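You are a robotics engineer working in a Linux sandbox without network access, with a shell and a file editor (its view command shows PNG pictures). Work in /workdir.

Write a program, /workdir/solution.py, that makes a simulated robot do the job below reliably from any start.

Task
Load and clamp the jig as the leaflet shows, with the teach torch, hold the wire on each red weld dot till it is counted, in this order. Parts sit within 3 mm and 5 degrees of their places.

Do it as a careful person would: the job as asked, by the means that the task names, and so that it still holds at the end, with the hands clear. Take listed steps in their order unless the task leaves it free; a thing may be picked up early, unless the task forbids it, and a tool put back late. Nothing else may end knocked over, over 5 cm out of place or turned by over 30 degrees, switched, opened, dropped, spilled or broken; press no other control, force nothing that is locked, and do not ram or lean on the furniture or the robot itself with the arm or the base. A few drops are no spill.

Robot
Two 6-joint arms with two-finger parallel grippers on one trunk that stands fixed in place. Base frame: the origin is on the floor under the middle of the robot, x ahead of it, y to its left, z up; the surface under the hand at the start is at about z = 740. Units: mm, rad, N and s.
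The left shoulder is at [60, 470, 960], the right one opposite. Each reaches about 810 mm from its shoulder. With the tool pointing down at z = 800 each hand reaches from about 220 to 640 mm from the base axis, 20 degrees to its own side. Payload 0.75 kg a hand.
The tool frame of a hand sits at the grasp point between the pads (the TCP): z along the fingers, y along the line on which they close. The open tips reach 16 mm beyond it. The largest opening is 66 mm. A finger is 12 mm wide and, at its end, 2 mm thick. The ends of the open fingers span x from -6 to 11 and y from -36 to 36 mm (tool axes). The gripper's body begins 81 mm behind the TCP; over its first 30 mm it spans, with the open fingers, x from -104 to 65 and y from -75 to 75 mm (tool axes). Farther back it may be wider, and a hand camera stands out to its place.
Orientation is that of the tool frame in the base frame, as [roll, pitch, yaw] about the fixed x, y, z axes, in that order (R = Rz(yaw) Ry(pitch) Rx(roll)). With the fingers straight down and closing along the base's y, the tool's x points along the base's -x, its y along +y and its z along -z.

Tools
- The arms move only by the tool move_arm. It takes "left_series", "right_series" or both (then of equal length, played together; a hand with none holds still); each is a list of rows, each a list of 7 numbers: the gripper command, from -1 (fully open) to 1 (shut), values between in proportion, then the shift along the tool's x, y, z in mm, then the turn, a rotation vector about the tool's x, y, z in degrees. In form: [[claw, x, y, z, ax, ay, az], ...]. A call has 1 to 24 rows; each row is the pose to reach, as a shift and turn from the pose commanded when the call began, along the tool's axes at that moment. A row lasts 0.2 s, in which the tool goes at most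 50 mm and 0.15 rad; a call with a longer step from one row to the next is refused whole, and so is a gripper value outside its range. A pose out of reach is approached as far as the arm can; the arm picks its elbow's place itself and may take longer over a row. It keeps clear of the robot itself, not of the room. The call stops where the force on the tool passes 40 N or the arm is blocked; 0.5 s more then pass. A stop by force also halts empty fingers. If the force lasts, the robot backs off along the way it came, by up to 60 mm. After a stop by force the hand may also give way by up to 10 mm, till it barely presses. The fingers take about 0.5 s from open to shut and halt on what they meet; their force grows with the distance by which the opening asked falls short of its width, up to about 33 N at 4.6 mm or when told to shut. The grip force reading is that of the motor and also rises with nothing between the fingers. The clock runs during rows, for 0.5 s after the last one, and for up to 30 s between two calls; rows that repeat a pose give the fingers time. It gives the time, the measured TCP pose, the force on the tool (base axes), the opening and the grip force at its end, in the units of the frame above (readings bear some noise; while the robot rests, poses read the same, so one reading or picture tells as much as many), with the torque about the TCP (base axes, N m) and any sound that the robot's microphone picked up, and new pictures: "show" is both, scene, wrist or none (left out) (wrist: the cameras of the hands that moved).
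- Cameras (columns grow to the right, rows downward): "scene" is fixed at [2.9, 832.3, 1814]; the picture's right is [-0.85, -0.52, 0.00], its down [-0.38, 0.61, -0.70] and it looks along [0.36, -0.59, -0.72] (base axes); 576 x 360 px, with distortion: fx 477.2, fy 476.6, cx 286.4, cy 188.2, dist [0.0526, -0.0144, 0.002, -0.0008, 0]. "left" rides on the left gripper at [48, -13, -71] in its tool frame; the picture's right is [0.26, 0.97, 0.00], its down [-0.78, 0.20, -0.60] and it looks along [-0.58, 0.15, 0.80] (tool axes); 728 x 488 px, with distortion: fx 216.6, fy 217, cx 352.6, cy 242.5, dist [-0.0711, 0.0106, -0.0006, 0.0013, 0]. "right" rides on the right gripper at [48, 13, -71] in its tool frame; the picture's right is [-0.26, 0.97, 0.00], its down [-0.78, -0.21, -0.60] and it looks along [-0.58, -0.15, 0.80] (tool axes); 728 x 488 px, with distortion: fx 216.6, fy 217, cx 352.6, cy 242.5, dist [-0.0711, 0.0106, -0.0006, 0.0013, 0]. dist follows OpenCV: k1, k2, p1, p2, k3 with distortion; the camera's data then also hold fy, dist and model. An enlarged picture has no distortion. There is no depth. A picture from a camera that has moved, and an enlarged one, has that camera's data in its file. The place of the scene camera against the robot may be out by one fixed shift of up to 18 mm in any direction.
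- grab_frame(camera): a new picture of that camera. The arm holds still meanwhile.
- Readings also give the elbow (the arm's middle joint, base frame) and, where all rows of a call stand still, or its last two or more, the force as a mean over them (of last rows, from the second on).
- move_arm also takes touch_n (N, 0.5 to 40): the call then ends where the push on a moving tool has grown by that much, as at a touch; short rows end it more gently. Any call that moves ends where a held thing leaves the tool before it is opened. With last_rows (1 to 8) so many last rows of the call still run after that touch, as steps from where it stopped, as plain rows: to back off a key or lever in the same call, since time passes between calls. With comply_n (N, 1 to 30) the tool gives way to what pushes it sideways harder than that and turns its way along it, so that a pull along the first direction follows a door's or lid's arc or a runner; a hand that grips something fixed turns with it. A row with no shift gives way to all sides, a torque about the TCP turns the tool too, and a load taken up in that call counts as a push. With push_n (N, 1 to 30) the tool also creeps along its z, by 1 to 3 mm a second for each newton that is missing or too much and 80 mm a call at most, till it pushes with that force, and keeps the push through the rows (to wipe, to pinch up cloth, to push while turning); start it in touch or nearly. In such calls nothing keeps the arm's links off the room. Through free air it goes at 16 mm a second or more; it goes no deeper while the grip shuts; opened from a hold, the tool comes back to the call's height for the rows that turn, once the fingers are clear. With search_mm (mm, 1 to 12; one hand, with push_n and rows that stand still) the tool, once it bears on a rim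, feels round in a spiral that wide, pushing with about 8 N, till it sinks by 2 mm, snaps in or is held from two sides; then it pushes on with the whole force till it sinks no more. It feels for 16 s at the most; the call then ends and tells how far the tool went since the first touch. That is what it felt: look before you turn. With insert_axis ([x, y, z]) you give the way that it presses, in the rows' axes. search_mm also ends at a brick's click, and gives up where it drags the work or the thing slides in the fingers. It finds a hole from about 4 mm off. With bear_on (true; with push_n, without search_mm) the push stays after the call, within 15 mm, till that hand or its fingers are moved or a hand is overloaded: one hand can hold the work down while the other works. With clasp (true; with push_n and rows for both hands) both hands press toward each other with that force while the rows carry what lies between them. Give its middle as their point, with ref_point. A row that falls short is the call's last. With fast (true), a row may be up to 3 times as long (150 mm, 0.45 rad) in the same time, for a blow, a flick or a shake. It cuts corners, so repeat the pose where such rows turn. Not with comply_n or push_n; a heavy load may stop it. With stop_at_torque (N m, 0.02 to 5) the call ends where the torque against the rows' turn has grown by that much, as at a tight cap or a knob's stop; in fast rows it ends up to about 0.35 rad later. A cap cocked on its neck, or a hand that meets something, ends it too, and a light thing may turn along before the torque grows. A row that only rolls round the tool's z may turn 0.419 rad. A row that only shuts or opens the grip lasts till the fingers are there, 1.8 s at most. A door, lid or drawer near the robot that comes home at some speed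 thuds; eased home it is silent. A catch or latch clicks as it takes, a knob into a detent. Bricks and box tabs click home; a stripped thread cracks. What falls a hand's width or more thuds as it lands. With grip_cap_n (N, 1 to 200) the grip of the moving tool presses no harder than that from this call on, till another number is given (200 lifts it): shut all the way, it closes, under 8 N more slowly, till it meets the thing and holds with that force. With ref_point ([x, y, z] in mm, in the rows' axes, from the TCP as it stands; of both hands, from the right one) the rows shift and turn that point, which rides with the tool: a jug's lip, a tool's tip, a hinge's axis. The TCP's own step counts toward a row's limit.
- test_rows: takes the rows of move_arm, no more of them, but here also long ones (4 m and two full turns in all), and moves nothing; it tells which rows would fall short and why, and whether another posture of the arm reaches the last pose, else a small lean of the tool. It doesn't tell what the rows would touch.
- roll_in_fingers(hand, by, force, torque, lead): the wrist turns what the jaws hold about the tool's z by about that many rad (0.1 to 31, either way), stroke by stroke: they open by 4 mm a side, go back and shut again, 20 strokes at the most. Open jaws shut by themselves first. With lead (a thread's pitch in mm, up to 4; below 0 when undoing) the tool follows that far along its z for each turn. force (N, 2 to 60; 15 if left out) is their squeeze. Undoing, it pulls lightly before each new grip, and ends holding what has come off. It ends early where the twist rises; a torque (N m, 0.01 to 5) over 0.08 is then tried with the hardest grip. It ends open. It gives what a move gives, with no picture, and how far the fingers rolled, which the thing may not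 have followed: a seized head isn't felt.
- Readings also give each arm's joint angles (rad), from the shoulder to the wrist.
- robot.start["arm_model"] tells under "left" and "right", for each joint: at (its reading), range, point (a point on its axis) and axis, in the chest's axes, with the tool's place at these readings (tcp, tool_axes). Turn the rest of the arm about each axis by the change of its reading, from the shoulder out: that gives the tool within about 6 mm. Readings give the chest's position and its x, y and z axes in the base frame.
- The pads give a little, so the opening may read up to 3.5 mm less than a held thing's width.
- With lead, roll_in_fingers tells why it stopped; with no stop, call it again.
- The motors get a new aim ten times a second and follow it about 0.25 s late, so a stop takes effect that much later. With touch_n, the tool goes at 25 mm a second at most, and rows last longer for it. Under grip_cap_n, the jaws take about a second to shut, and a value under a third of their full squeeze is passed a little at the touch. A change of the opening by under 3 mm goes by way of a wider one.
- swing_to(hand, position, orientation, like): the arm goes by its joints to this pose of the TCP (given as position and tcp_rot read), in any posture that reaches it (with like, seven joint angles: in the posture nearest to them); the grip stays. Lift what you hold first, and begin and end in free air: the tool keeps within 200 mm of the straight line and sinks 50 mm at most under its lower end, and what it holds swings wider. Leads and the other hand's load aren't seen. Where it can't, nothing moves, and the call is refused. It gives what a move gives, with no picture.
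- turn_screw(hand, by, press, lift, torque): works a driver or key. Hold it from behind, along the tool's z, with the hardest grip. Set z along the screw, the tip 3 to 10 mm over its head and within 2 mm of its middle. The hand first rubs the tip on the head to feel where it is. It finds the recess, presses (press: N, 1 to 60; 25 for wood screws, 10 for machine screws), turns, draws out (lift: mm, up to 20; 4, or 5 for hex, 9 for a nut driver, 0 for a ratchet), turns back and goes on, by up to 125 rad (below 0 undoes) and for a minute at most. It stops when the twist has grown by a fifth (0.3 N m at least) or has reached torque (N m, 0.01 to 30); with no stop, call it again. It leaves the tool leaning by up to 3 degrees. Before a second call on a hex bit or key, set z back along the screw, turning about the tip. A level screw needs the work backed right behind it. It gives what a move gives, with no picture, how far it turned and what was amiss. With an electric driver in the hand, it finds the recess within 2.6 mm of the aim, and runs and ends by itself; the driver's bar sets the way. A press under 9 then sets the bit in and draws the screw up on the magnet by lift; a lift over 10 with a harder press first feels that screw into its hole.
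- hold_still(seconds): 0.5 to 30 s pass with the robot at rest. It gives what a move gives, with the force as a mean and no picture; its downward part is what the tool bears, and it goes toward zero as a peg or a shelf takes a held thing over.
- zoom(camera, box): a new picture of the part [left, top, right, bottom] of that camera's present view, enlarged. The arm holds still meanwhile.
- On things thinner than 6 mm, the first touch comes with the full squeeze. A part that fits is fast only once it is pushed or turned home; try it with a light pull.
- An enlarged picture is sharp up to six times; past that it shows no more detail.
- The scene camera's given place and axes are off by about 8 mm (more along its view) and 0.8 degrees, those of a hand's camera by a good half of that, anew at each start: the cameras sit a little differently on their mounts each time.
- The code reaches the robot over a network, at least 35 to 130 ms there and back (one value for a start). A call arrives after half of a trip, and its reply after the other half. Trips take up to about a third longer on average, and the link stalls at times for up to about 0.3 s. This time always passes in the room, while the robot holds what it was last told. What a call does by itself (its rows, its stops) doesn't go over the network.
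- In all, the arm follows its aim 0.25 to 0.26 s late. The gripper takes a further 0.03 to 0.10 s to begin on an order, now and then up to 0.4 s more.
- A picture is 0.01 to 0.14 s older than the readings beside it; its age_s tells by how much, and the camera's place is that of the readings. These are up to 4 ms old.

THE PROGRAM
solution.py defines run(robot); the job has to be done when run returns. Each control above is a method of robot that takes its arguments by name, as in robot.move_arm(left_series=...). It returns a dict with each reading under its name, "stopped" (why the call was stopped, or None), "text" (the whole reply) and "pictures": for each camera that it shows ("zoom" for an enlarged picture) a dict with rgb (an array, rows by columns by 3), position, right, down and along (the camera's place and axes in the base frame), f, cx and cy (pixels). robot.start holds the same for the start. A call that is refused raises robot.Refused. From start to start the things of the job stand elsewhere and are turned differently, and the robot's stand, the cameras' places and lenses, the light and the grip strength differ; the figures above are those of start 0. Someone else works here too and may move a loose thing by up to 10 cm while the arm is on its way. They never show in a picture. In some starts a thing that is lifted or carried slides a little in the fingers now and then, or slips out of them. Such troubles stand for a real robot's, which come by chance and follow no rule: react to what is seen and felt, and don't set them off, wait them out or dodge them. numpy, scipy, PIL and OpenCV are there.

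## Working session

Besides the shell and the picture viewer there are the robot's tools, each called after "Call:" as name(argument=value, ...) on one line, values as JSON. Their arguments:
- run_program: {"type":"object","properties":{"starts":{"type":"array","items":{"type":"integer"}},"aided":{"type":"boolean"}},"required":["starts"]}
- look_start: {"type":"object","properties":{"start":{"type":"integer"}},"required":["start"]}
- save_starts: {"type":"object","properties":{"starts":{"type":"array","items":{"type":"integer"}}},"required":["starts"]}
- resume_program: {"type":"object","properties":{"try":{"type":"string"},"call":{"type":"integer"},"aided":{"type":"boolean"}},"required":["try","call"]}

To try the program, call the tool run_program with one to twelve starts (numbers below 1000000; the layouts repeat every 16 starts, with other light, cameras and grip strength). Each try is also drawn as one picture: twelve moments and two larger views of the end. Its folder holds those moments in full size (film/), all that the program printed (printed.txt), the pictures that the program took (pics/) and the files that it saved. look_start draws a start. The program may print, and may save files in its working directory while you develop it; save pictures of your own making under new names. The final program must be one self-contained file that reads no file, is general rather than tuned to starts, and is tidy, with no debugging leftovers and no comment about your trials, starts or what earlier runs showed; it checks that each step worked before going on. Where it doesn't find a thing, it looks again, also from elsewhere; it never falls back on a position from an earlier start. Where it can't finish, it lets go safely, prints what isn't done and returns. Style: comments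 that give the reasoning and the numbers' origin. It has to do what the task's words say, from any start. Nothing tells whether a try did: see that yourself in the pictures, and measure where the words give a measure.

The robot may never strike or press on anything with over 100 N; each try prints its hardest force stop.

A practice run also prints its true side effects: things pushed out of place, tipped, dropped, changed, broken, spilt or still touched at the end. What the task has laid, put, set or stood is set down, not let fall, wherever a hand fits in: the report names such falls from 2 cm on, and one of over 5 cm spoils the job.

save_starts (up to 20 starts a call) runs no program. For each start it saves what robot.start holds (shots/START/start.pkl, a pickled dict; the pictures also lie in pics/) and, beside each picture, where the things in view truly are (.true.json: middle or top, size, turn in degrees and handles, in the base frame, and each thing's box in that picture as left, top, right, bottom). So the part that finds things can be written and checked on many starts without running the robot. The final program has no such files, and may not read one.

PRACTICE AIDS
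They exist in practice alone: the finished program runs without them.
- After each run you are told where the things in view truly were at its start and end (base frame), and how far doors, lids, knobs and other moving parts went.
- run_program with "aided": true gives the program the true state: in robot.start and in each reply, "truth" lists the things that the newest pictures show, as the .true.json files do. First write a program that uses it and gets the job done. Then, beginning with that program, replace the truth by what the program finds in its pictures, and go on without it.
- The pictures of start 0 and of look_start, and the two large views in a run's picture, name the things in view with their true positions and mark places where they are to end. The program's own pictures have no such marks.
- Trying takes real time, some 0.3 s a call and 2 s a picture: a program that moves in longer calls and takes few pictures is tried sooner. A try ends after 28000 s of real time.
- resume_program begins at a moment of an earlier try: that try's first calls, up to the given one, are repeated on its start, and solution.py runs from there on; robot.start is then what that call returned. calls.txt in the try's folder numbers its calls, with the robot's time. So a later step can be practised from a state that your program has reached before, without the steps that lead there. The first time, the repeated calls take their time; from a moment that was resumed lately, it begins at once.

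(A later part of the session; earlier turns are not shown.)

```bash
cd /workdir; python3 -c "
import pickle, json, numpy as np
d=pickle.load(open('shots/0/start.pkl','rb'))
for k,v in d.items():
    if k=='pictures':
        for c,p in v.items(): print(c,{a:(b if a!='rgb' else b.shape) for a,b in p.items()})
    else: print(k,repr(v))
for s in range(16):
    print('---',s)
    d=pickle.load(open(f'shots/{s}/start.pkl','rb'))
    print(d['left_position'],d['right_position'],d['pictures']['scene']['position'], d.get('chest position'))
    t=json.load(open(f'shots/{s}/pics/000_scene.true.json'))
    for x in t['things']: print('  ',x['name'],x['centre'],x.get('size'),x.get('yaw'),x.get('tilt'),x.get('handles',''),x.get('pivot',''),x.get('now',''))
"
cat > solution.py <<'E'
def run(robot):
    robot.zoom(camera='scene', box=[50,90,250,290])
    robot.zoom(camera='scene', box=[60,150,156,230])
    robot.zoom(camera='scene', box=[120,100,216,180])
    robot.zoom(camera='scene', box=[90,200,186,280])
    robot.zoom(camera='scene', box=[150,150,246,230])
    robot.zoom(camera='left', box=[270,300,470,470])
    robot.zoom(camera='left', box=[180,120,400,310])
    robot.zoom(camera='right', box=[280,100,440,300])
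    robot.zoom(camera='scene', box=[230,130,370,260])
E
```

```text
stopped None
text 'time: 0.0\nleft_position: [286.0, 50.7, 1052.4]\nleft_tcp_rot: [3.131, -0.005, -3.141]\nleft_contact_force: [0.3, -0.1, -0.3]\nleft_wrist_torque: [0.08, 0.0, 0.01]\nleft_opening: 66.0\nleft_grasp_force: 0.1\nleft_joint angles: [1.077, 0.443, 0.0, 0.972, 0.0, 1.738, 1.075]\nleft_elbow: [145.9, 308.9, 1206.1]\nright_position: [320.6, -317.9, 1099.8]\nright_tcp_rot: [-3.135, -0.007, -3.14]\nright_contact_force: [0.4, 0.7, -0.7]\nright_wrist_torque: [0.01, 0.0, -0.01]\nright_opening: 66.0\nright_grasp_force: 0.0\nright_joint angles: [0.529, -0.178, 0.0, 1.637, -0.002, 1.693, 0.527]\nright_elbow: [64.8, -466.7, 1266.1]\nchest position: [0.0, 0.1, 960.1]\nchest axes: [[1.0, 0.0, 0.0], [0.0, 1.0, 0.0], [0.0, 0.0, 1.0]]'
time 0.0
left_position [286.0, 50.7, 1052.4]
left_tcp_rot [3.131, -0.005, -3.141]
left_contact_force [0.3, -0.1, -0.3]
left_wrist_torque [0.08, 0.0, 0.01]
left_opening 66.0
left_grasp_force 0.1
left_joint angles [1.077, 0.443, 0.0, 0.972, 0.0, 1.738, 1.075]
left_elbow [145.9, 308.9, 1206.1]
right_position [320.6, -317.9, 1099.8]
right_tcp_rot [-3.135, -0.007, -3.14]
right_contact_force [0.4, 0.7, -0.7]
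right_wrist_torque [0.01, 0.0, -0.01]
right_opening 66.0
right_grasp_force 0.0
right_joint angles [0.529, -0.178, 0.0, 1.637, -0.002, 1.693, 0.527]
right_elbow [64.8, -466.7, 1266.1]
chest position [0.0, 0.1, 960.1]
chest axes [[1.0, 0.0, 0.0], [0.0, 1.0, 0.0], [0.0, 0.0, 1.0]]
scene {'position': array([   2.9,  832.3, 1814. ]), 'right': array([-0.8512, -0.5248,  0.    ]), 'down': array([-0.3772,  0.6118, -0.6953]), 'along': array([ 0.3649, -0.5919, -0.7187]), 'f': 477.2, 'cx': 286.4, 'cy': 188.2, 'fy': 476.6, 'dist': array([ 0.0526, -0.0144,  0.002 , -0.0008,  0.    ]), 'model': 'radial', 'age_s': 0.09, 'rgb': (360, 576, 3)}
right {'position': array([ 273.5, -304.5, 1171.4]), 'right': array([ 0.2533,  0.9674, -0.0068]), 'down': array([ 0.7792, -0.2   ,  0.594 ]), 'along': array([ 0.5733, -0.1558, -0.8044]), 'f': 216.6, 'cx': 352.6, 'cy': 242.5, 'fy': 217.0, 'dist': array([-0.0711,  0.0106, -0.0006,  0.0013,  0.    ]), 'model': 'radial', 'age_s': 0.039, 'rgb': (488, 728, 3)}
left {'position': array([ 238.2,   37.2, 1124.5]), 'right': array([-0.2561,  0.9666,  0.0122]), 'down': array([0.7776, 0.1985, 0.5966]), 'along': array([ 0.5743,  0.1623, -0.8024]), 'f': 216.6, 'cx': 352.6, 'cy': 242.5, 'fy': 217.0, 'dist': array([-0.0711,  0.0106, -0.0006,  0.0013,  0.    ]), 'model': 'radial', 'age_s': 0.043, 'rgb': (488, 728, 3)}
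arm_model {'left': {'at': [1.07704, 0.44296, 0.0, 0.97197, 0.00017, 1.73922, 1.076], 'range': [[-3.05433, 3.05433], [-1.81514, 1.22173], [0.0, 0.0], [0.03491, 3.10669], [-3.05433, 3.05433], [-1.8326, 2.19911], [-3.05433, 3.05433]], 'point': [[60.0, 470.0, -48.0], [60.0, 470.0, 0.0], [60.0, 470.0, 0.0], [146.4, 309.4, 245.5], [240.1, 135.4, 276.6], [286.9, 48.4, 292.1], [286.3, 49.6, 187.4]], 'axis': [[0.0, 0.0, -1.0], [0.8806, 0.4739, 0.0], [0.0, 0.0, 0.0], [0.8806, 0.4739, 0.0], [-0.4682, 0.8699, -0.1552], [0.8806, 0.4739, -0.0002], [0.0061, -0.0109, 0.9999]], 'slides': [False, False, False, False, False, False, False], 'tcp': [285.8, 50.6, 92.4], 'tool_axes': [[-1.0, 0.0003, 0.0053], [0.0003, 0.9999, 0.0109], [-0.0053, 0.0109, -0.9999]]}, 'right': {'at': [0.52936, -0.1775, 0.0, 1.63642, -0.00175, 1.69297, 0.52639], 'range': [[-3.05433, 3.05433], [-1.81514, 1.22173], [0.0, 0.0], [0.03491, 3.10669], [-3.05433, 3.05433], [-1.8326, 2.19911], [-3.05433, 3.05433]], 'point': [[60.0, -470.0, -48.1], [60.0, -470.0, 0.0], [60.0, -470.0, 0.0], [64.9, -467.2, 305.8], [236.4, -366.8, 328.1], [322.2, -316.6, 339.3], [321.3, -317.3, 234.6]], 'axis': [[0.0, 0.0, 1.0], [-0.505, 0.8631, 0.0], [0.0, 0.0, 0.0], [-0.505, 0.8631, 0.0], [0.8577, 0.5019, 0.1116], [-0.5048, 0.8632, -0.0018], [-0.008, -0.0068, -0.9999]], 'slides': [False, False, False, False, False, False, False], 'tcp': [320.7, -317.9, 139.6], 'tool_axes': [[-1.0, -0.0021, 0.0072], [-0.0021, 1.0, -0.0068], [-0.0072, -0.0068, -1.0]]}}
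--- 0
[286.0, 50.7, 1052.4] [320.6, -317.9, 1099.8] [   2.9  832.3 1814. ] [0.0, 0.1, 960.1]
   long frame rail [646.0, 216.0, 752.0] [260.0, 25.0, 25.0] -90.0 0   
   long frame rail [463.0, 341.0, 752.0] [260.0, 25.0, 25.0] -78.0 0   
   marked cross tube [348.0, 248.0, 752.0] [89.0, 25.0, 25.0] 48.0 0   
   plain cross tube [373.0, 371.0, 752.0] [89.0, 25.0, 25.0] 76.0 0   
   marked cross tube [570.0, 405.0, 752.0] [89.0, 25.0, 25.0] -43.0 0   
   weld bush [405.0, -86.0, 774.0] [20.0, 20.0, 36.0] 90.0 0   
   weld bush [453.0, -456.0, 758.0] [20.0, 20.0, 36.0] 53.0 0   
   weld bush [427.0, -127.0, 774.0] [20.0, 20.0, 36.0] -12.0 0   
   weld bush [310.0, -319.0, 758.0] [20.0, 20.0, 36.0] 92.0 0   
   locating pin [517.0, -456.0, 769.0] [20.0, 20.0, 58.0] -117.0 0   
   locating pin [664.0, -200.0, 769.0] [20.0, 20.0, 58.0] -30.0 0   
   locating pin [511.0, -237.0, 769.0] [20.0, 20.0, 58.0] -41.0 0   
   teach torch [495.0, -385.0, 816.0] [257.0, 28.0, 114.0] -180.0 0 [[520.0, -385.0, 858.0]]  
   small weld jig [480.0, -40.0, 770.0] [350.0, 244.0, 60.0] -90.0 0   
   first jig toggle clamp [358.0, 2.0, 795.0] None None None [[336.0, 2.0, 778.0]] [382.0, 2.0, 792.0] 100.0
   second jig toggle clamp [358.0, -82.0, 795.0] None None None [[336.0, -82.0, 778.0]] [382.0, -82.0, 792.0] 100.0
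--- 1
[287.9, -31.5, 972.6] [311.2, -318.7, 1001.9] [  -4.5  706.1 1815.5] [0.1, -0.1, 960.0]
   long frame rail [583.0, 271.0, 752.0] [260.0, 25.0, 25.0] 23.0 0   
   long frame rail [483.0, 82.0, 752.0] [260.0, 25.0, 25.0] 1.0 0   
   marked cross tube [393.0, 156.0, 752.0] [89.0, 25.0, 25.0] 50.0 0   
   plain cross tube [452.0, 15.0, 752.0] [89.0, 25.0, 25.0] -13.0 0   
   marked cross tube [603.0, 169.0, 752.0] [89.0, 25.0, 25.0] 9.0 0   
   weld bush [524.0, -615.0, 758.0] [20.0, 20.0, 36.0] -160.0 0   
   weld bush [575.0, -218.0, 774.0] [20.0, 20.0, 36.0] -69.0 0   
   weld bush [477.0, -245.0, 774.0] [20.0, 20.0, 36.0] -41.0 0   
   weld bush [536.0, -150.0, 765.0] [20.0, 20.0, 36.0] 87.0 80   
   locating pin [369.0, -471.0, 769.0] [20.0, 20.0, 58.0] -47.0 0   
   locating pin [699.0, -281.0, 769.0] [20.0, 20.0, 58.0] 69.0 0   
   teach torch [545.0, -535.0, 816.0] [257.0, 28.0, 114.0] -180.0 0 [[570.0, -535.0, 858.0]]  
   small weld jig [530.0, -190.0, 770.0] [350.0, 244.0, 60.0] -90.0 0   
   first jig toggle clamp [408.0, -148.0, 795.0] None None None [[386.0, -148.0, 778.0]] [432.0, -148.0, 792.0] 100.0
   second jig toggle clamp [408.0, -232.0, 795.0] None None None [[386.0, -232.0, 778.0]] [432.0, -232.0, 792.0] 100.0
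   fourth jig toggle clamp [652.0, -232.0, 795.0] None None None [[674.0, -232.0, 778.0]] [628.0, -232.0, 792.0] 100.0
--- 2
[284.6, 55.8, 1050.3] [392.3, -292.0, 1005.6] [ 154.3  710.5 1380.4] [-0.0, 0.1, 960.0]
   long frame rail [469.0, 173.0, 752.0] [260.0, 25.0, 25.0] 3.0 0   
   long frame rail [475.0, 224.0, 752.0] [260.0, 25.0, 25.0] -1.0 0   
   marked cross tube [340.0, 368.0, 752.0] [89.0, 25.0, 25.0] -144.0 0   
   plain cross tube [568.0, 362.0, 752.0] [89.0, 25.0, 25.0] -30.0 0   
   marked cross tube [679.0, 225.0, 752.0] [89.0, 25.0, 25.0] 72.0 0   
   weld bush [543.0, -77.0, 774.0] [20.0, 20.0, 36.0] 95.0 0   
   weld bush [646.0, -129.0, 758.0] [20.0, 20.0, 36.0] 176.0 0   
   weld bush [307.0, -133.0, 758.0] [20.0, 20.0, 36.0] -107.0 0   
   weld bush [500.0, -323.0, 749.0] [20.0, 20.0, 36.0] 161.0 80   
   locating pin [673.0, -173.0, 769.0] [20.0, 20.0, 58.0] 102.0 0   
   locating pin [574.0, -470.0, 769.0] [20.0, 20.0, 58.0] 129.0 0   
   locating pin [328.0, -434.0, 769.0] [20.0, 20.0, 58.0] -172.0 0   
   teach torch [495.0, -385.0, 816.0] [257.0, 28.0, 114.0] -180.0 0 [[520.0, -385.0, 858.0]]  
   small weld jig [480.0, -40.0, 770.0] [350.0, 244.0, 60.0] -90.0 0   
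   first jig toggle clamp [358.0, 2.0, 795.0] None None None [[336.0, 2.0, 778.0]] [382.0, 2.0, 792.0] 100.0
   second jig toggle clamp [358.0, -82.0, 795.0] None None None [[336.0, -82.0, 778.0]] [382.0, -82.0, 792.0] 100.0
--- 3
[337.0, 107.2, 974.0] [259.9, -128.7, 1098.5] [ 144.8 -583.3 1573. ] [0.1, -0.1, 960.1]
   long frame rail [478.0, 220.0, 752.0] [260.0, 25.0, 25.0] 1.0 0   
   long frame rail [649.0, 78.0, 752.0] [260.0, 25.0, 25.0] 85.0 0   
   marked cross tube [450.0, 322.0, 752.0] [89.0, 25.0, 25.0] 172.0 0   
   plain cross tube [524.0, 406.0, 752.0] [89.0, 25.0, 25.0] 10.0 0   
   marked cross tube [638.0, 299.0, 752.0] [89.0, 25.0, 25.0] -105.0 0   
   weld bush [331.0, -41.0, 758.0] [20.0, 20.0, 36.0] 7.0 0   
   weld bush [455.0, -100.0, 774.0] [20.0, 20.0, 36.0] -39.0 0   
   weld bush [527.0, -467.0, 758.0] [20.0, 20.0, 36.0] 97.0 0   
   weld bush [298.0, -308.0, 758.0] [20.0, 20.0, 36.0] -150.0 0   
   locating pin [492.0, -236.0, 769.0] [20.0, 20.0, 58.0] -47.0 0   
   locating pin [420.0, -238.0, 769.0] [20.0, 20.0, 58.0] -172.0 0   
   locating pin [667.0, -105.0, 769.0] [20.0, 20.0, 58.0] -78.0 0   
   teach torch [495.0, -385.0, 816.0] [257.0, 28.0, 114.0] -180.0 0 [[520.0, -385.0, 858.0]]  
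   small weld jig [480.0, -40.0, 770.0] [350.0, 244.0, 60.0] -90.0 0   
   first jig toggle clamp [358.0, 2.0, 795.0] None None None [[336.0, 2.0, 778.0]] [382.0, 2.0, 792.0] 100.0
   second jig toggle clamp [358.0, -82.0, 795.0] None None None [[336.0, -82.0, 778.0]] [382.0, -82.0, 792.0] 100.0
--- 4
[354.0, 0.4, 972.9] [370.4, -394.5, 1018.1] [-146.1 -830.8 2279.8] [-0.1, 0.0, 959.9]
   long frame rail [517.0, 77.0, 752.0] [260.0, 25.0, 25.0] 2.0 0   
   long frame rail [473.0, 147.0, 752.0] [260.0, 25.0, 25.0] 2.0 0   
   marked cross tube [322.0, 211.0, 752.0] [89.0, 25.0, 25.0] 19.0 0   
   plain cross tube [564.0, 248.0, 752.0] [89.0, 25.0, 25.0] -167.0 0   
   marked cross tube [440.0, 272.0, 752.0] [89.0, 25.0, 25.0] 133.0 0   
   weld bush [414.0, -544.0, 758.0] [20.0, 20.0, 36.0] 75.0 0   
   weld bush [439.0, -139.0, 774.0] [20.0, 20.0, 36.0] -126.0 0   
   weld bush [336.0, -238.0, 758.0] [20.0, 20.0, 36.0] 171.0 0   
   weld bush [483.0, -423.0, 758.0] [20.0, 20.0, 36.0] -104.0 0   
   locating pin [515.0, -375.0, 772.0] [20.0, 20.0, 58.0] -90.0 0   
   locating pin [723.0, -385.0, 769.0] [20.0, 20.0, 58.0] 179.0 0   
   locating pin [676.0, -205.0, 769.0] [20.0, 20.0, 58.0] 116.0 0   
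   teach torch [495.0, -485.0, 816.0] [257.0, 28.0, 114.0] -180.0 0 [[520.0, -485.0, 858.0]]  
   small weld jig [480.0, -140.0, 770.0] [350.0, 244.0, 60.0] -90.0 0   
   first jig toggle clamp [358.0, -98.0, 795.0] None None None [[336.0, -98.0, 778.0]] [382.0, -98.0, 792.0] 100.0
   second jig toggle clamp [358.0, -182.0, 795.0] None None None [[336.0, -182.0, 778.0]] [382.0, -182.0, 792.0] 100.0
--- 5
[289.8, 20.5, 1045.7] [427.5, -286.7, 1003.3] [ 207.9    9.3 1853.3] [-0.0, 0.1, 960.1]
   long frame rail [457.0, 127.0, 752.0] [260.0, 25.0, 25.0] -6.0 0   
   long frame rail [390.0, 187.0, 752.0] [260.0, 25.0, 25.0] -1.0 0   
   marked cross tube [479.0, 287.0, 752.0] [89.0, 25.0, 25.0] -15.0 0   
   plain cross tube [324.0, 325.0, 752.0] [89.0, 25.0, 25.0] -16.0 0   
   marked cross tube [618.0, 257.0, 752.0] [89.0, 25.0, 25.0] -77.0 0   
   weld bush [536.0, -473.0, 758.0] [20.0, 20.0, 36.0] 7.0 0   
   weld bush [339.0, 20.0, 774.0] [20.0, 20.0, 36.0] 135.0 0   
   weld bush [365.0, -236.0, 774.0] [20.0, 20.0, 36.0] 65.0 0   
   weld bush [298.0, -196.0, 758.0] [20.0, 20.0, 36.0] 173.0 0   
   locating pin [638.0, -309.0, 769.0] [20.0, 20.0, 58.0] 20.0 0   
   locating pin [335.0, -541.0, 769.0] [20.0, 20.0, 58.0] 180.0 0   
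   locating pin [611.0, 21.0, 769.0] [20.0, 20.0, 58.0] -156.0 0   
   teach torch [445.0, -435.0, 816.0] [257.0, 28.0, 114.0] -180.0 0 [[470.0, -435.0, 858.0]]  
   small weld jig [430.0, -90.0, 770.0] [350.0, 244.0, 60.0] -90.0 0   
   first jig toggle clamp [308.0, -48.0, 795.0] None None None [[286.0, -48.0, 778.0]] [332.0, -48.0, 792.0] 100.0
   second jig toggle clamp [308.0, -132.0, 795.0] None None None [[286.0, -132.0, 778.0]] [332.0, -132.0, 792.0] 100.0
--- 6
[346.7, 69.2, 973.4] [423.9, -326.4, 1006.9] [ 192.5  687.5 1482.7] [0.1, 0.0, 960.0]
   long frame rail [495.0, 132.0, 752.0] [260.0, 25.0, 25.0] -3.0 0   
   long frame rail [473.0, 204.0, 752.0] [260.0, 25.0, 25.0] -11.0 0   
   marked cross tube [427.0, 380.0, 752.0] [89.0, 25.0, 25.0] 41.0 0   
   plain cross tube [553.0, 358.0, 752.0] [89.0, 25.0, 25.0] -123.0 0   
   marked cross tube [660.0, 298.0, 752.0] [89.0, 25.0, 25.0] 153.0 0   
   weld bush [546.0, -72.0, 774.0] [20.0, 20.0, 36.0] 96.0 0   
   weld bush [517.0, -155.0, 774.0] [20.0, 20.0, 36.0] 90.0 0   
   weld bush [529.0, -215.0, 774.0] [20.0, 20.0, 36.0] -20.0 0   
   weld bush [470.0, -175.0, 774.0] [20.0, 20.0, 36.0] 27.0 0   
   locating pin [353.0, -279.0, 769.0] [20.0, 20.0, 58.0] -159.0 0   
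   locating pin [703.0, -176.0, 769.0] [20.0, 20.0, 58.0] 155.0 0   
   locating pin [735.0, -250.0, 769.0] [20.0, 20.0, 58.0] 8.0 0   
   teach torch [545.0, -435.0, 816.0] [257.0, 28.0, 114.0] -180.0 0 [[570.0, -435.0, 858.0]]  
   small weld jig [530.0, -90.0, 770.0] [350.0, 244.0, 60.0] -90.0 0   
   first jig toggle clamp [408.0, -48.0, 795.0] None None None [[386.0, -48.0, 778.0]] [432.0, -48.0, 792.0] 100.0
   second jig toggle clamp [408.0, -132.0, 795.0] None None None [[386.0, -132.0, 778.0]] [432.0, -132.0, 792.0] 100.0
--- 7
[318.6, 155.2, 1051.6] [340.1, -98.2, 1036.8] [ 393.8 -683.  1396.3] [-0.1, -0.1, 959.9]
   long frame rail [522.0, 281.0, 752.0] [260.0, 25.0, 25.0] -5.0 0   
   long frame rail [476.0, 386.0, 752.0] [260.0, 25.0, 25.0] -5.0 0   
   marked cross tube [301.0, 87.0, 752.0] [89.0, 25.0, 25.0] 87.0 0   
   plain cross tube [452.0, 528.0, 752.0] [89.0, 25.0, 25.0] 41.0 0   
   marked cross tube [315.0, 483.0, 752.0] [89.0, 25.0, 25.0] 60.0 0   
   weld bush [471.0, 25.0, 774.0] [20.0, 20.0, 36.0] -49.0 0   
   weld bush [557.0, 23.0, 774.0] [20.0, 20.0, 36.0] -48.0 0   
   weld bush [345.0, -67.0, 758.0] [20.0, 20.0, 36.0] 138.0 0   
   weld bush [685.0, -157.0, 758.0] [20.0, 20.0, 36.0] -85.0 0   
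   locating pin [620.0, 67.0, 769.0] [20.0, 20.0, 58.0] 155.0 0   
   locating pin [610.0, -234.0, 769.0] [20.0, 20.0, 58.0] 28.0 0   
   locating pin [296.0, -104.0, 769.0] [20.0, 20.0, 58.0] 81.0 0   
   teach torch [495.0, -285.0, 816.0] [257.0, 28.0, 114.0] -180.0 0 [[520.0, -285.0, 858.0]]  
   small weld jig [480.0, 60.0, 770.0] [350.0, 244.0, 60.0] -90.0 0   
   first jig toggle clamp [358.0, 102.0, 795.0] None None None [[336.0, 102.0, 778.0]] [382.0, 102.0, 792.0] 100.0
   second jig toggle clamp [358.0, 18.0, 795.0] None None None [[336.0, 18.0, 778.0]] [382.0, 18.0, 792.0] 100.0
--- 8
[349.0, 55.6, 974.3] [309.3, -173.2, 1099.0] [ 301.3  696.2 1550.8] [0.1, -0.0, 959.7]
   long frame rail [550.0, 194.0, 752.0] [260.0, 25.0, 25.0] 1.0 0   
   long frame rail [400.0, 271.0, 752.0] [260.0, 25.0, 25.0] 16.0 0   
   marked cross tube [565.0, 399.0, 752.0] [89.0, 25.0, 25.0] 116.0 0   
   plain cross tube [637.0, 380.0, 752.0] [89.0, 25.0, 25.0] -88.0 0   
   marked cross tube [349.0, 412.0, 752.0] [89.0, 25.0, 25.0] -127.0 0   
   weld bush [485.0, -151.0, 774.0] [20.0, 20.0, 36.0] -108.0 0   
   weld bush [569.0, -324.0, 758.0] [20.0, 20.0, 36.0] -94.0 0   
   weld bush [557.0, -52.0, 774.0] [20.0, 20.0, 36.0] -111.0 0   
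   weld bush [288.0, -328.0, 758.0] [20.0, 20.0, 36.0] -121.0 0   
   locating pin [312.0, -174.0, 769.0] [20.0, 20.0, 58.0] -166.0 0   
   locating pin [495.0, -237.0, 769.0] [20.0, 20.0, 58.0] 174.0 0   
   locating pin [706.0, -185.0, 769.0] [20.0, 20.0, 58.0] -154.0 0   
   teach torch [495.0, -385.0, 816.0] [257.0, 28.0, 114.0] -180.0 0 [[520.0, -385.0, 858.0]]  
   small weld jig [480.0, -40.0, 770.0] [350.0, 244.0, 60.0] -90.0 0   
   first jig toggle clamp [358.0, 2.0, 795.0] None None None [[336.0, 2.0, 778.0]] [382.0, 2.0, 792.0] 100.0
   second jig toggle clamp [358.0, -82.0, 795.0] None None None [[336.0, -82.0, 778.0]] [382.0, -82.0, 792.0] 100.0
--- 9
[353.8, 12.6, 973.0] [308.6, -282.3, 1095.2] [  82.7 -794.6 1407.3] [-0.1, -0.0, 960.0]
   long frame rail [319.0, -128.0, 752.0] [260.0, 25.0, 25.0] 95.0 0   
   long frame rail [405.0, 316.0, 752.0] [260.0, 25.0, 25.0] -139.0 0   
   marked cross tube [627.0, 55.0, 752.0] [89.0, 25.0, 25.0] 100.0 0   
   plain cross tube [609.0, 252.0, 752.0] [89.0, 25.0, 25.0] -130.0 0   
   marked cross tube [383.0, 74.0, 752.0] [89.0, 25.0, 25.0] 17.0 0   
   weld bush [492.0, -128.0, 774.0] [20.0, 20.0, 36.0] -113.0 0   
   weld bush [383.0, -218.0, 774.0] [20.0, 20.0, 36.0] -131.0 0   
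   weld bush [684.0, -224.0, 758.0] [20.0, 20.0, 36.0] -121.0 0   
   weld bush [333.0, -302.0, 758.0] [20.0, 20.0, 36.0] -15.0 0   
   locating pin [643.0, -78.0, 769.0] [20.0, 20.0, 58.0] 149.0 0   
   locating pin [621.0, -244.0, 769.0] [20.0, 20.0, 58.0] 50.0 0   
   locating pin [539.0, -330.0, 769.0] [20.0, 20.0, 58.0] -98.0 0   
   teach torch [495.0, -485.0, 816.0] [257.0, 28.0, 114.0] -180.0 0 [[520.0, -485.0, 858.0]]  
   small weld jig [480.0, -140.0, 770.0] [350.0, 244.0, 60.0] -90.0 0   
   first jig toggle clamp [358.0, -98.0, 795.0] None None None [[336.0, -98.0, 778.0]] [382.0, -98.0, 792.0] 99.6
   second jig toggle clamp [358.0, -182.0, 795.0] None None None [[336.0, -182.0, 778.0]] [382.0, -182.0, 792.0] 99.6
--- 10
[346.8, 234.4, 1090.4] [272.1, -100.9, 1068.6] [  18.   837.1 1380.3] [-0.0, 0.1, 960.1]
   long frame rail [413.0, 328.0, 752.0] [260.0, 25.0, 25.0] 176.0 0   
   long frame rail [500.0, 419.0, 752.0] [260.0, 25.0, 25.0] -7.0 0   
   marked cross tube [582.0, 548.0, 752.0] [89.0, 25.0, 25.0] 147.0 0   
   plain cross tube [379.0, 536.0, 752.0] [89.0, 25.0, 25.0] -8.0 0   
   marked cross tube [290.0, 439.0, 752.0] [89.0, 25.0, 25.0] 83.0 0   
   weld bush [575.0, 34.0, 749.0] [20.0, 20.0, 36.0] 106.0 80   
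   weld bush [483.0, 6.0, 774.0] [20.0, 20.0, 36.0] -50.0 0   
   weld bush [486.0, 54.0, 774.0] [20.0, 20.0, 36.0] 66.0 0   
   weld bush [495.0, 191.0, 774.0] [20.0, 20.0, 36.0] -92.0 0   
   locating pin [541.0, -178.0, 769.0] [20.0, 20.0, 58.0] -98.0 0   
   locating pin [597.0, 4.0, 769.0] [20.0, 20.0, 58.0] -119.0 0   
   locating pin [625.0, -59.0, 769.0] [20.0, 20.0, 58.0] 62.0 0   
   teach torch [445.0, -235.0, 816.0] [257.0, 28.0, 114.0] -180.0 0 [[470.0, -235.0, 858.0]]  
   small weld jig [430.0, 110.0, 770.0] [350.0, 244.0, 60.0] -90.0 0   
   first jig toggle clamp [308.0, 152.0, 795.0] None None None [[286.0, 152.0, 778.0]] [332.0, 152.0, 792.0] 100.0
   second jig toggle clamp [308.0, 68.0, 795.0] None None None [[286.0, 68.0, 778.0]] [332.0, 68.0, 792.0] 100.0
--- 11
[287.8, -32.7, 973.0] [285.5, -430.9, 1028.9] [  55.1 -933.1 1383. ] [0.1, -0.0, 960.2]
   long frame rail [555.0, -17.0, 752.0] [260.0, 25.0, 25.0] -180.0 0   
   long frame rail [428.0, 68.0, 752.0] [260.0, 25.0, 25.0] 9.0 0   
   marked cross tube [305.0, -140.0, 752.0] [89.0, 25.0, 25.0] -91.0 0   
   plain cross tube [397.0, 222.0, 752.0] [89.0, 25.0, 25.0] -115.0 0   
   marked cross tube [496.0, 182.0, 752.0] [89.0, 25.0, 25.0] -79.0 0   
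   weld bush [478.0, -443.0, 758.0] [20.0, 20.0, 36.0] -170.0 0   
   weld bush [312.0, -558.0, 758.0] [20.0, 20.0, 36.0] -162.0 0   
   weld bush [564.0, -222.0, 774.0] [20.0, 20.0, 36.0] -62.0 0   
   weld bush [671.0, -358.0, 749.0] [20.0, 20.0, 36.0] -4.0 80   
   locating pin [391.0, -527.0, 769.0] [20.0, 20.0, 58.0] -128.0 0   
   locating pin [695.0, -328.0, 769.0] [20.0, 20.0, 58.0] -64.0 0   
   locating pin [371.0, -659.0, 769.0] [20.0, 20.0, 58.0] -117.0 0   
   teach torch [495.0, -585.0, 816.0] [257.0, 28.0, 114.0] -180.0 0 [[520.0, -585.0, 858.0]]  
   small weld jig [480.0, -240.0, 770.0] [350.0, 244.0, 60.0] -90.0 0   
   first jig toggle clamp [358.0, -198.0, 795.0] None None None [[336.0, -198.0, 778.0]] [382.0, -198.0, 792.0] 100.0
   second jig toggle clamp [358.0, -282.0, 795.0] None None None [[336.0, -282.0, 778.0]] [382.0, -282.0, 792.0] 100.0
--- 12
[345.5, 77.6, 973.6] [340.0, -329.4, 1041.6] [ 277.1 1066.  1665.9] [-0.1, 0.0, 960.0]
   long frame rail [492.0, 119.0, 752.0] [260.0, 25.0, 25.0] 5.0 0   
   long frame rail [415.0, 376.0, 752.0] [260.0, 25.0, 25.0] -52.0 0   
   marked cross tube [477.0, 208.0, 752.0] [89.0, 25.0, 25.0] -23.0 0   
   plain cross tube [571.0, 325.0, 752.0] [89.0, 25.0, 25.0] 118.0 0   
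   marked cross tube [627.0, 201.0, 752.0] [89.0, 25.0, 25.0] -159.0 0   
   weld bush [510.0, -156.0, 774.0] [20.0, 20.0, 36.0] -59.0 0   
   weld bush [559.0, -170.0, 774.0] [20.0, 20.0, 36.0] -158.0 0   
   weld bush [661.0, -223.0, 758.0] [20.0, 20.0, 36.0] 58.0 0   
   weld bush [442.0, -13.0, 774.0] [20.0, 20.0, 36.0] -80.0 0   
   locating pin [401.0, -358.0, 769.0] [20.0, 20.0, 58.0] -22.0 0   
   locating pin [376.0, -250.0, 769.0] [20.0, 20.0, 58.0] -11.0 0   
   locating pin [358.0, -293.0, 769.0] [20.0, 20.0, 58.0] 28.0 0   
   teach torch [545.0, -435.0, 816.0] [257.0, 28.0, 114.0] -180.0 0 [[570.0, -435.0, 858.0]]  
   small weld jig [530.0, -90.0, 770.0] [350.0, 244.0, 60.0] -90.0 0   
   first jig toggle clamp [408.0, -48.0, 795.0] None None None [[386.0, -48.0, 778.0]] [432.0, -48.0, 792.0] 100.0
   second jig toggle clamp [408.0, -132.0, 795.0] None None None [[386.0, -132.0, 778.0]] [432.0, -132.0, 792.0] 100.0
--- 13
[327.1, 135.7, 994.7] [354.2, -222.3, 1058.1] [ -41.1 1058.4 1542.7] [-0.0, 0.1, 960.0]
   long frame rail [523.0, 283.0, 752.0] [260.0, 25.0, 25.0] -173.0 0   
   long frame rail [450.0, 382.0, 752.0] [260.0, 25.0, 25.0] -5.0 0   
   marked cross tube [295.0, 220.0, 752.0] [89.0, 25.0, 25.0] 110.0 0   
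   plain cross tube [648.0, 409.0, 752.0] [89.0, 25.0, 25.0] -161.0 0   
   marked cross tube [348.0, 476.0, 752.0] [89.0, 25.0, 25.0] -89.0 0   
   weld bush [648.0, -141.0, 749.0] [20.0, 20.0, 36.0] 0.0 80   
   weld bush [342.0, -85.0, 758.0] [20.0, 20.0, 36.0] 43.0 0   
   weld bush [556.0, -87.0, 774.0] [20.0, 20.0, 36.0] 83.0 0   
   weld bush [426.0, -233.0, 758.0] [20.0, 20.0, 36.0] -168.0 0   
   locating pin [648.0, -331.0, 769.0] [20.0, 20.0, 58.0] 30.0 0   
   locating pin [642.0, -90.0, 769.0] [20.0, 20.0, 58.0] -151.0 0   
   locating pin [460.0, -344.0, 769.0] [20.0, 20.0, 58.0] -50.0 0   
   teach torch [495.0, -285.0, 816.0] [257.0, 28.0, 114.0] -180.0 0 [[520.0, -285.0, 858.0]]  
   small weld jig [480.0, 60.0, 770.0] [350.0, 244.0, 60.0] -90.0 0   
   first jig toggle clamp [358.0, 102.0, 795.0] None None None [[336.0, 102.0, 778.0]] [382.0, 102.0, 792.0] 100.0
   second jig toggle clamp [358.0, 18.0, 795.0] None None None [[336.0, 18.0, 778.0]] [382.0, 18.0, 792.0] 100.0
--- 14
[267.7, 112.6, 1063.7] [405.2, -192.7, 974.6] [ 189.3 -452.  1688.4] [-0.2, 0.0, 960.0]
   long frame rail [580.0, 461.0, 752.0] [260.0, 25.0, 25.0] -163.0 0   
   long frame rail [548.0, 321.0, 752.0] [260.0, 25.0, 25.0] 171.0 0   
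   marked cross tube [386.0, 470.0, 752.0] [89.0, 25.0, 25.0] 135.0 0   
   plain cross tube [310.0, 194.0, 752.0] [89.0, 25.0, 25.0] -56.0 0   
   marked cross tube [359.0, 325.0, 752.0] [89.0, 25.0, 25.0] -140.0 0   
   weld bush [516.0, 53.0, 774.0] [20.0, 20.0, 36.0] -45.0 0   
   weld bush [344.0, -77.0, 758.0] [20.0, 20.0, 36.0] -180.0 0   
   weld bush [325.0, 49.0, 758.0] [20.0, 20.0, 36.0] -48.0 0   
   weld bush [590.0, 67.0, 774.0] [20.0, 20.0, 36.0] 61.0 0   
   locating pin [325.0, -234.0, 769.0] [20.0, 20.0, 58.0] 102.0 0   
   locating pin [579.0, -389.0, 769.0] [20.0, 20.0, 58.0] -24.0 0   
   locating pin [666.0, -41.0, 769.0] [20.0, 20.0, 58.0] -123.0 0   
   teach torch [495.0, -285.0, 816.0] [257.0, 28.0, 114.0] -180.0 0 [[520.0, -285.0, 858.0]]  
   small weld jig [480.0, 60.0, 770.0] [350.0, 244.0, 60.0] -90.0 0   
   second jig toggle clamp [358.0, 18.0, 795.0] None None None [[336.0, 18.0, 778.0]] [382.0, 18.0, 792.0] 100.0
   first jig toggle clamp [358.0, 102.0, 795.0] None None None [[336.0, 102.0, 778.0]] [382.0, 102.0, 792.0] 100.0
--- 15
[288.8, -18.6, 972.5] [381.8, -436.2, 1071.2] [  -69.4 -1470.9  1898.9] [0.1, -0.1, 959.9]
   long frame rail [409.0, 84.0, 752.0] [260.0, 25.0, 25.0] 177.0 0   
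   long frame rail [512.0, 271.0, 752.0] [260.0, 25.0, 25.0] 63.0 0   
   marked cross tube [316.0, 152.0, 752.0] [89.0, 25.0, 25.0] 4.0 0   
   plain cross tube [313.0, 248.0, 752.0] [89.0, 25.0, 25.0] 159.0 0   
   marked cross tube [603.0, -21.0, 752.0] [89.0, 25.0, 25.0] 119.0 0   
   weld bush [485.0, -609.0, 758.0] [20.0, 20.0, 36.0] -146.0 0   
   weld bush [617.0, -353.0, 758.0] [20.0, 20.0, 36.0] -24.0 0   
   weld bush [458.0, -255.0, 774.0] [20.0, 20.0, 36.0] 104.0 0   
   weld bush [375.0, -176.0, 774.0] [20.0, 20.0, 36.0] 25.0 0   
   locating pin [658.0, -318.0, 769.0] [20.0, 20.0, 58.0] -14.0 0   
   locating pin [359.0, -491.0, 769.0] [20.0, 20.0, 58.0] -95.0 0   
   locating pin [603.0, -267.0, 769.0] [20.0, 20.0, 58.0] 127.0 0   
   teach torch [445.0, -535.0, 816.0] [257.0, 28.0, 114.0] -180.0 0 [[470.0, -535.0, 858.0]]  
   small weld jig [430.0, -190.0, 770.0] [350.0, 244.0, 60.0] -90.0 0   
   first jig toggle clamp [308.0, -148.0, 795.0] None None None [[286.0, -148.0, 778.0]] [332.0, -148.0, 792.0] 100.0
   second jig toggle clamp [308.0, -232.0, 795.0] None None None [[286.0, -232.0, 778.0]] [332.0, -232.0, 792.0] 100.0
```

Call:
run_program(starts=[0], aided=true)

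```text
start 0: the program ran to its end; ended at 1 s after 9 calls; force stops 0; side effects: none; picture: runs/002_start0/film.png
truly, at the start (base frame, mm): long frame rail middle [646.0, 216.0, 752.0], turned -90.0 degrees; long frame rail middle [463.0, 341.0, 752.0], turned -78.0 degrees; marked cross tube middle [348.0, 248.0, 752.0], turned 48.0 degrees; plain cross tube middle [373.0, 371.0, 752.0], turned 76.0 degrees; marked cross tube middle [570.0, 405.0, 752.0], turned -43.0 degrees; weld bush middle [405.0, -86.0, 774.0], turned 90.0 degrees; weld bush middle [453.0, -456.0, 758.0], turned 53.0 degrees; weld bush middle [427.0, -127.0, 774.0], turned -12.0 degrees; weld bush middle [310.0, -319.0, 758.0], turned 92.0 degrees; locating pin middle [517.0, -456.0, 769.0], turned -117.0 degrees; locating pin middle [664.0, -200.0, 769.0], turned -30.0 degrees; locating pin middle [511.0, -237.0, 769.0], turned -41.0 degrees; teach torch middle [495.0, -385.0, 816.0], turned -180.0 degrees; small weld jig middle [480.0, -40.0, 770.0], turned -90.0 degrees; first jig toggle clamp middle [358.0, 2.0, 795.0], turned to 100.0 degrees (shut 0.0, open 100.0); second jig toggle clamp middle [358.0, -82.0, 795.0], turned to 100.0 degrees (shut 0.0, open 100.0)
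truly, at the end (base frame, mm): long frame rail middle [646.0, 216.0, 752.0], turned -90.0 degrees; long frame rail middle [463.0, 341.0, 752.0], turned -78.0 degrees; marked cross tube middle [348.0, 248.0, 752.0], turned 48.0 degrees; plain cross tube middle [373.0, 371.0, 752.0], turned 76.0 degrees; marked cross tube middle [570.0, 405.0, 752.0], turned -43.0 degrees; weld bush middle [405.0, -86.0, 774.0], turned 90.0 degrees; weld bush middle [453.0, -456.0, 758.0], turned 53.0 degrees; weld bush middle [427.0, -127.0, 774.0], turned -12.0 degrees; weld bush middle [310.0, -319.0, 758.0], turned 92.0 degrees; locating pin middle [517.0, -456.0, 769.0], turned -117.0 degrees; locating pin middle [664.0, -200.0, 769.0], turned -30.0 degrees; locating pin middle [511.0, -237.0, 769.0], turned -41.0 degrees; teach torch middle [495.0, -385.0, 816.0], turned -180.0 degrees; small weld jig middle [480.0, -40.0, 770.0], turned -90.0 degrees; first jig toggle clamp middle [358.0, 2.0, 795.0], turned to 100.0 degrees (shut 0.0, open 100.0); second jig toggle clamp middle [358.0, -82.0, 795.0], turned to 100.0 degrees (shut 0.0, open 100.0)
truly, parts that move: first jig toggle clamp turns from 0 (shut) to 100 (open) degrees: 100 at the start, 100 to 100 on the way, 100 at the end; second jig toggle clamp turns from 0 (shut) to 100 (open) degrees: 100 at the start, 100 to 100 on the way, 100 at the end
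```

```bash
cd /workdir; ls -R runs/002_start0; cat runs/002_start0/calls.txt; cat runs/002_start0/pics/001*.json | head -c 1500; python3 -c "
import cv2,glob
for f in sorted(glob.glob('runs/002_start0/*/*.png')): print(f,cv2.imread(f).shape)"
```

```text
runs/002_start0:
calls.txt
film
film.png
pics
printed.txt
solution.py

runs/002_start0/film:
00_0s.png
01_0s.png
02_0s.png
03_0s.png
04_0s.png
05_0s.png
06_1s.png
07_1s.png
08_1s.png
09_1s.png
10_1s.png
11_1s.png

runs/002_start0/pics:
000_left.json
000_left.png
000_right.json
000_right.png
000_scene.json
000_scene.png
001_zoom.json
001_zoom.png
002_zoom.json
002_zoom.png
003_zoom.json
003_zoom.png
004_zoom.json
004_zoom.png
005_zoom.json
005_zoom.png
006_zoom.json
006_zoom.png
007_zoom.json
007_zoom.png
008_zoom.json
008_zoom.png
009_zoom.json
009_zoom.png
1 0.1 s zoom
2 0.1 s zoom
3 0.2 s zoom
4 0.3 s zoom
5 0.4 s zoom
6 0.5 s zoom
7 0.6 s zoom
8 0.6 s zoom
9 0.7 s zoom
{"position": [2.9, 832.3, 1814.0], "right": [-0.8512, -0.5248, 0.0], "down": [-0.3772, 0.6118, -0.6953], "along": [0.3649, -0.5919, -0.7187], "f": 856.2, "cx": 529.7, "cy": 176.1, "age_s": 0.094}runs/002_start0/film/00_0s.png (400, 640, 3)
runs/002_start0/film/01_0s.png (400, 640, 3)
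runs/002_start0/film/02_0s.png (400, 640, 3)
runs/002_start0/film/03_0s.png (400, 640, 3)
runs/002_start0/film/04_0s.png (400, 640, 3)
runs/002_start0/film/05_0s.png (400, 640, 3)
runs/002_start0/film/06_1s.png (400, 640, 3)
runs/002_start0/film/07_1s.png (400, 640, 3)
runs/002_start0/film/08_1s.png (400, 640, 3)
runs/002_start0/film/09_1s.png (400, 640, 3)
runs/002_start0/film/10_1s.png (400, 640, 3)
runs/002_start0/film/11_1s.png (400, 640, 3)
runs/002_start0/pics/000_left.png (488, 728, 3)
runs/002_start0/pics/000_right.png (488, 728, 3)
runs/002_start0/pics/000_scene.png (360, 576, 3)
runs/002_start0/pics/001_zoom.png (358, 576, 3)
runs/002_start0/pics/002_zoom.png (358, 576, 3)
runs/002_start0/pics/003_zoom.png (358, 576, 3)
runs/002_start0/pics/004_zoom.png (358, 576, 3)
runs/002_start0/pics/005_zoom.png (358, 576, 3)
runs/002_start0/pics/006_zoom.png (485, 728, 3)
runs/002_start0/pics/007_zoom.png (485, 728, 3)
runs/002_start0/pics/008_zoom.png (485, 728, 3)
runs/002_start0/pics/009_zoom.png (358, 576, 3)
```

View /workdir/runs/002_start0/film.png

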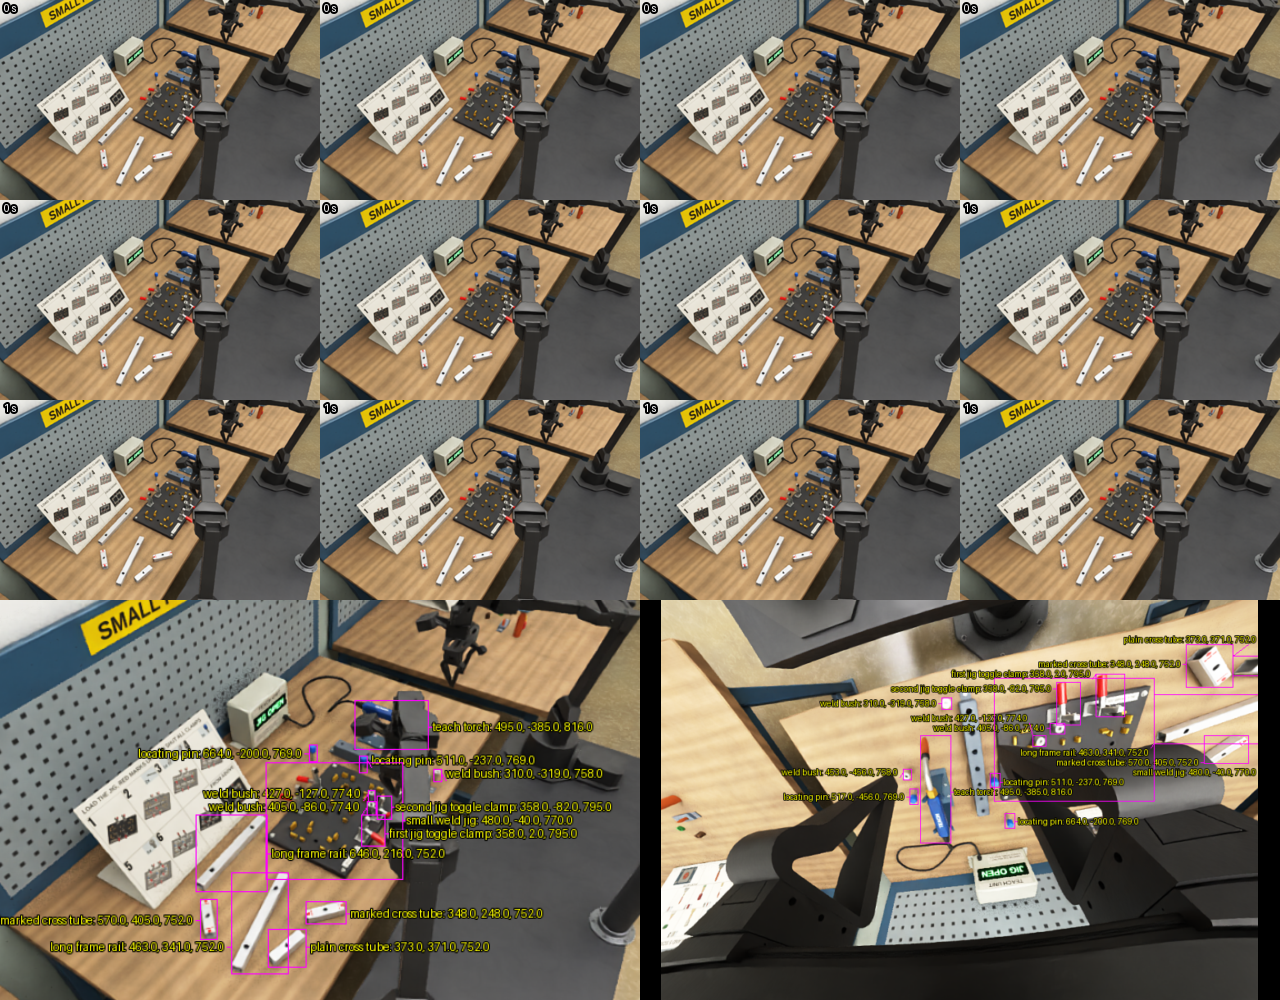

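```bash
cd /workdir; mkdir -p v; python3 -c "
import cv2
p='runs/002_start0/pics/'
a=cv2.imread(p+'006_zoom.png'); cv2.imwrite('v/a.png',cv2.resize(cv2.rotate(a,cv2.ROTATE_180),None,fx=2,fy=2,interpolation=cv2.INTER_CUBIC))
"
```

```text
(no output)
```

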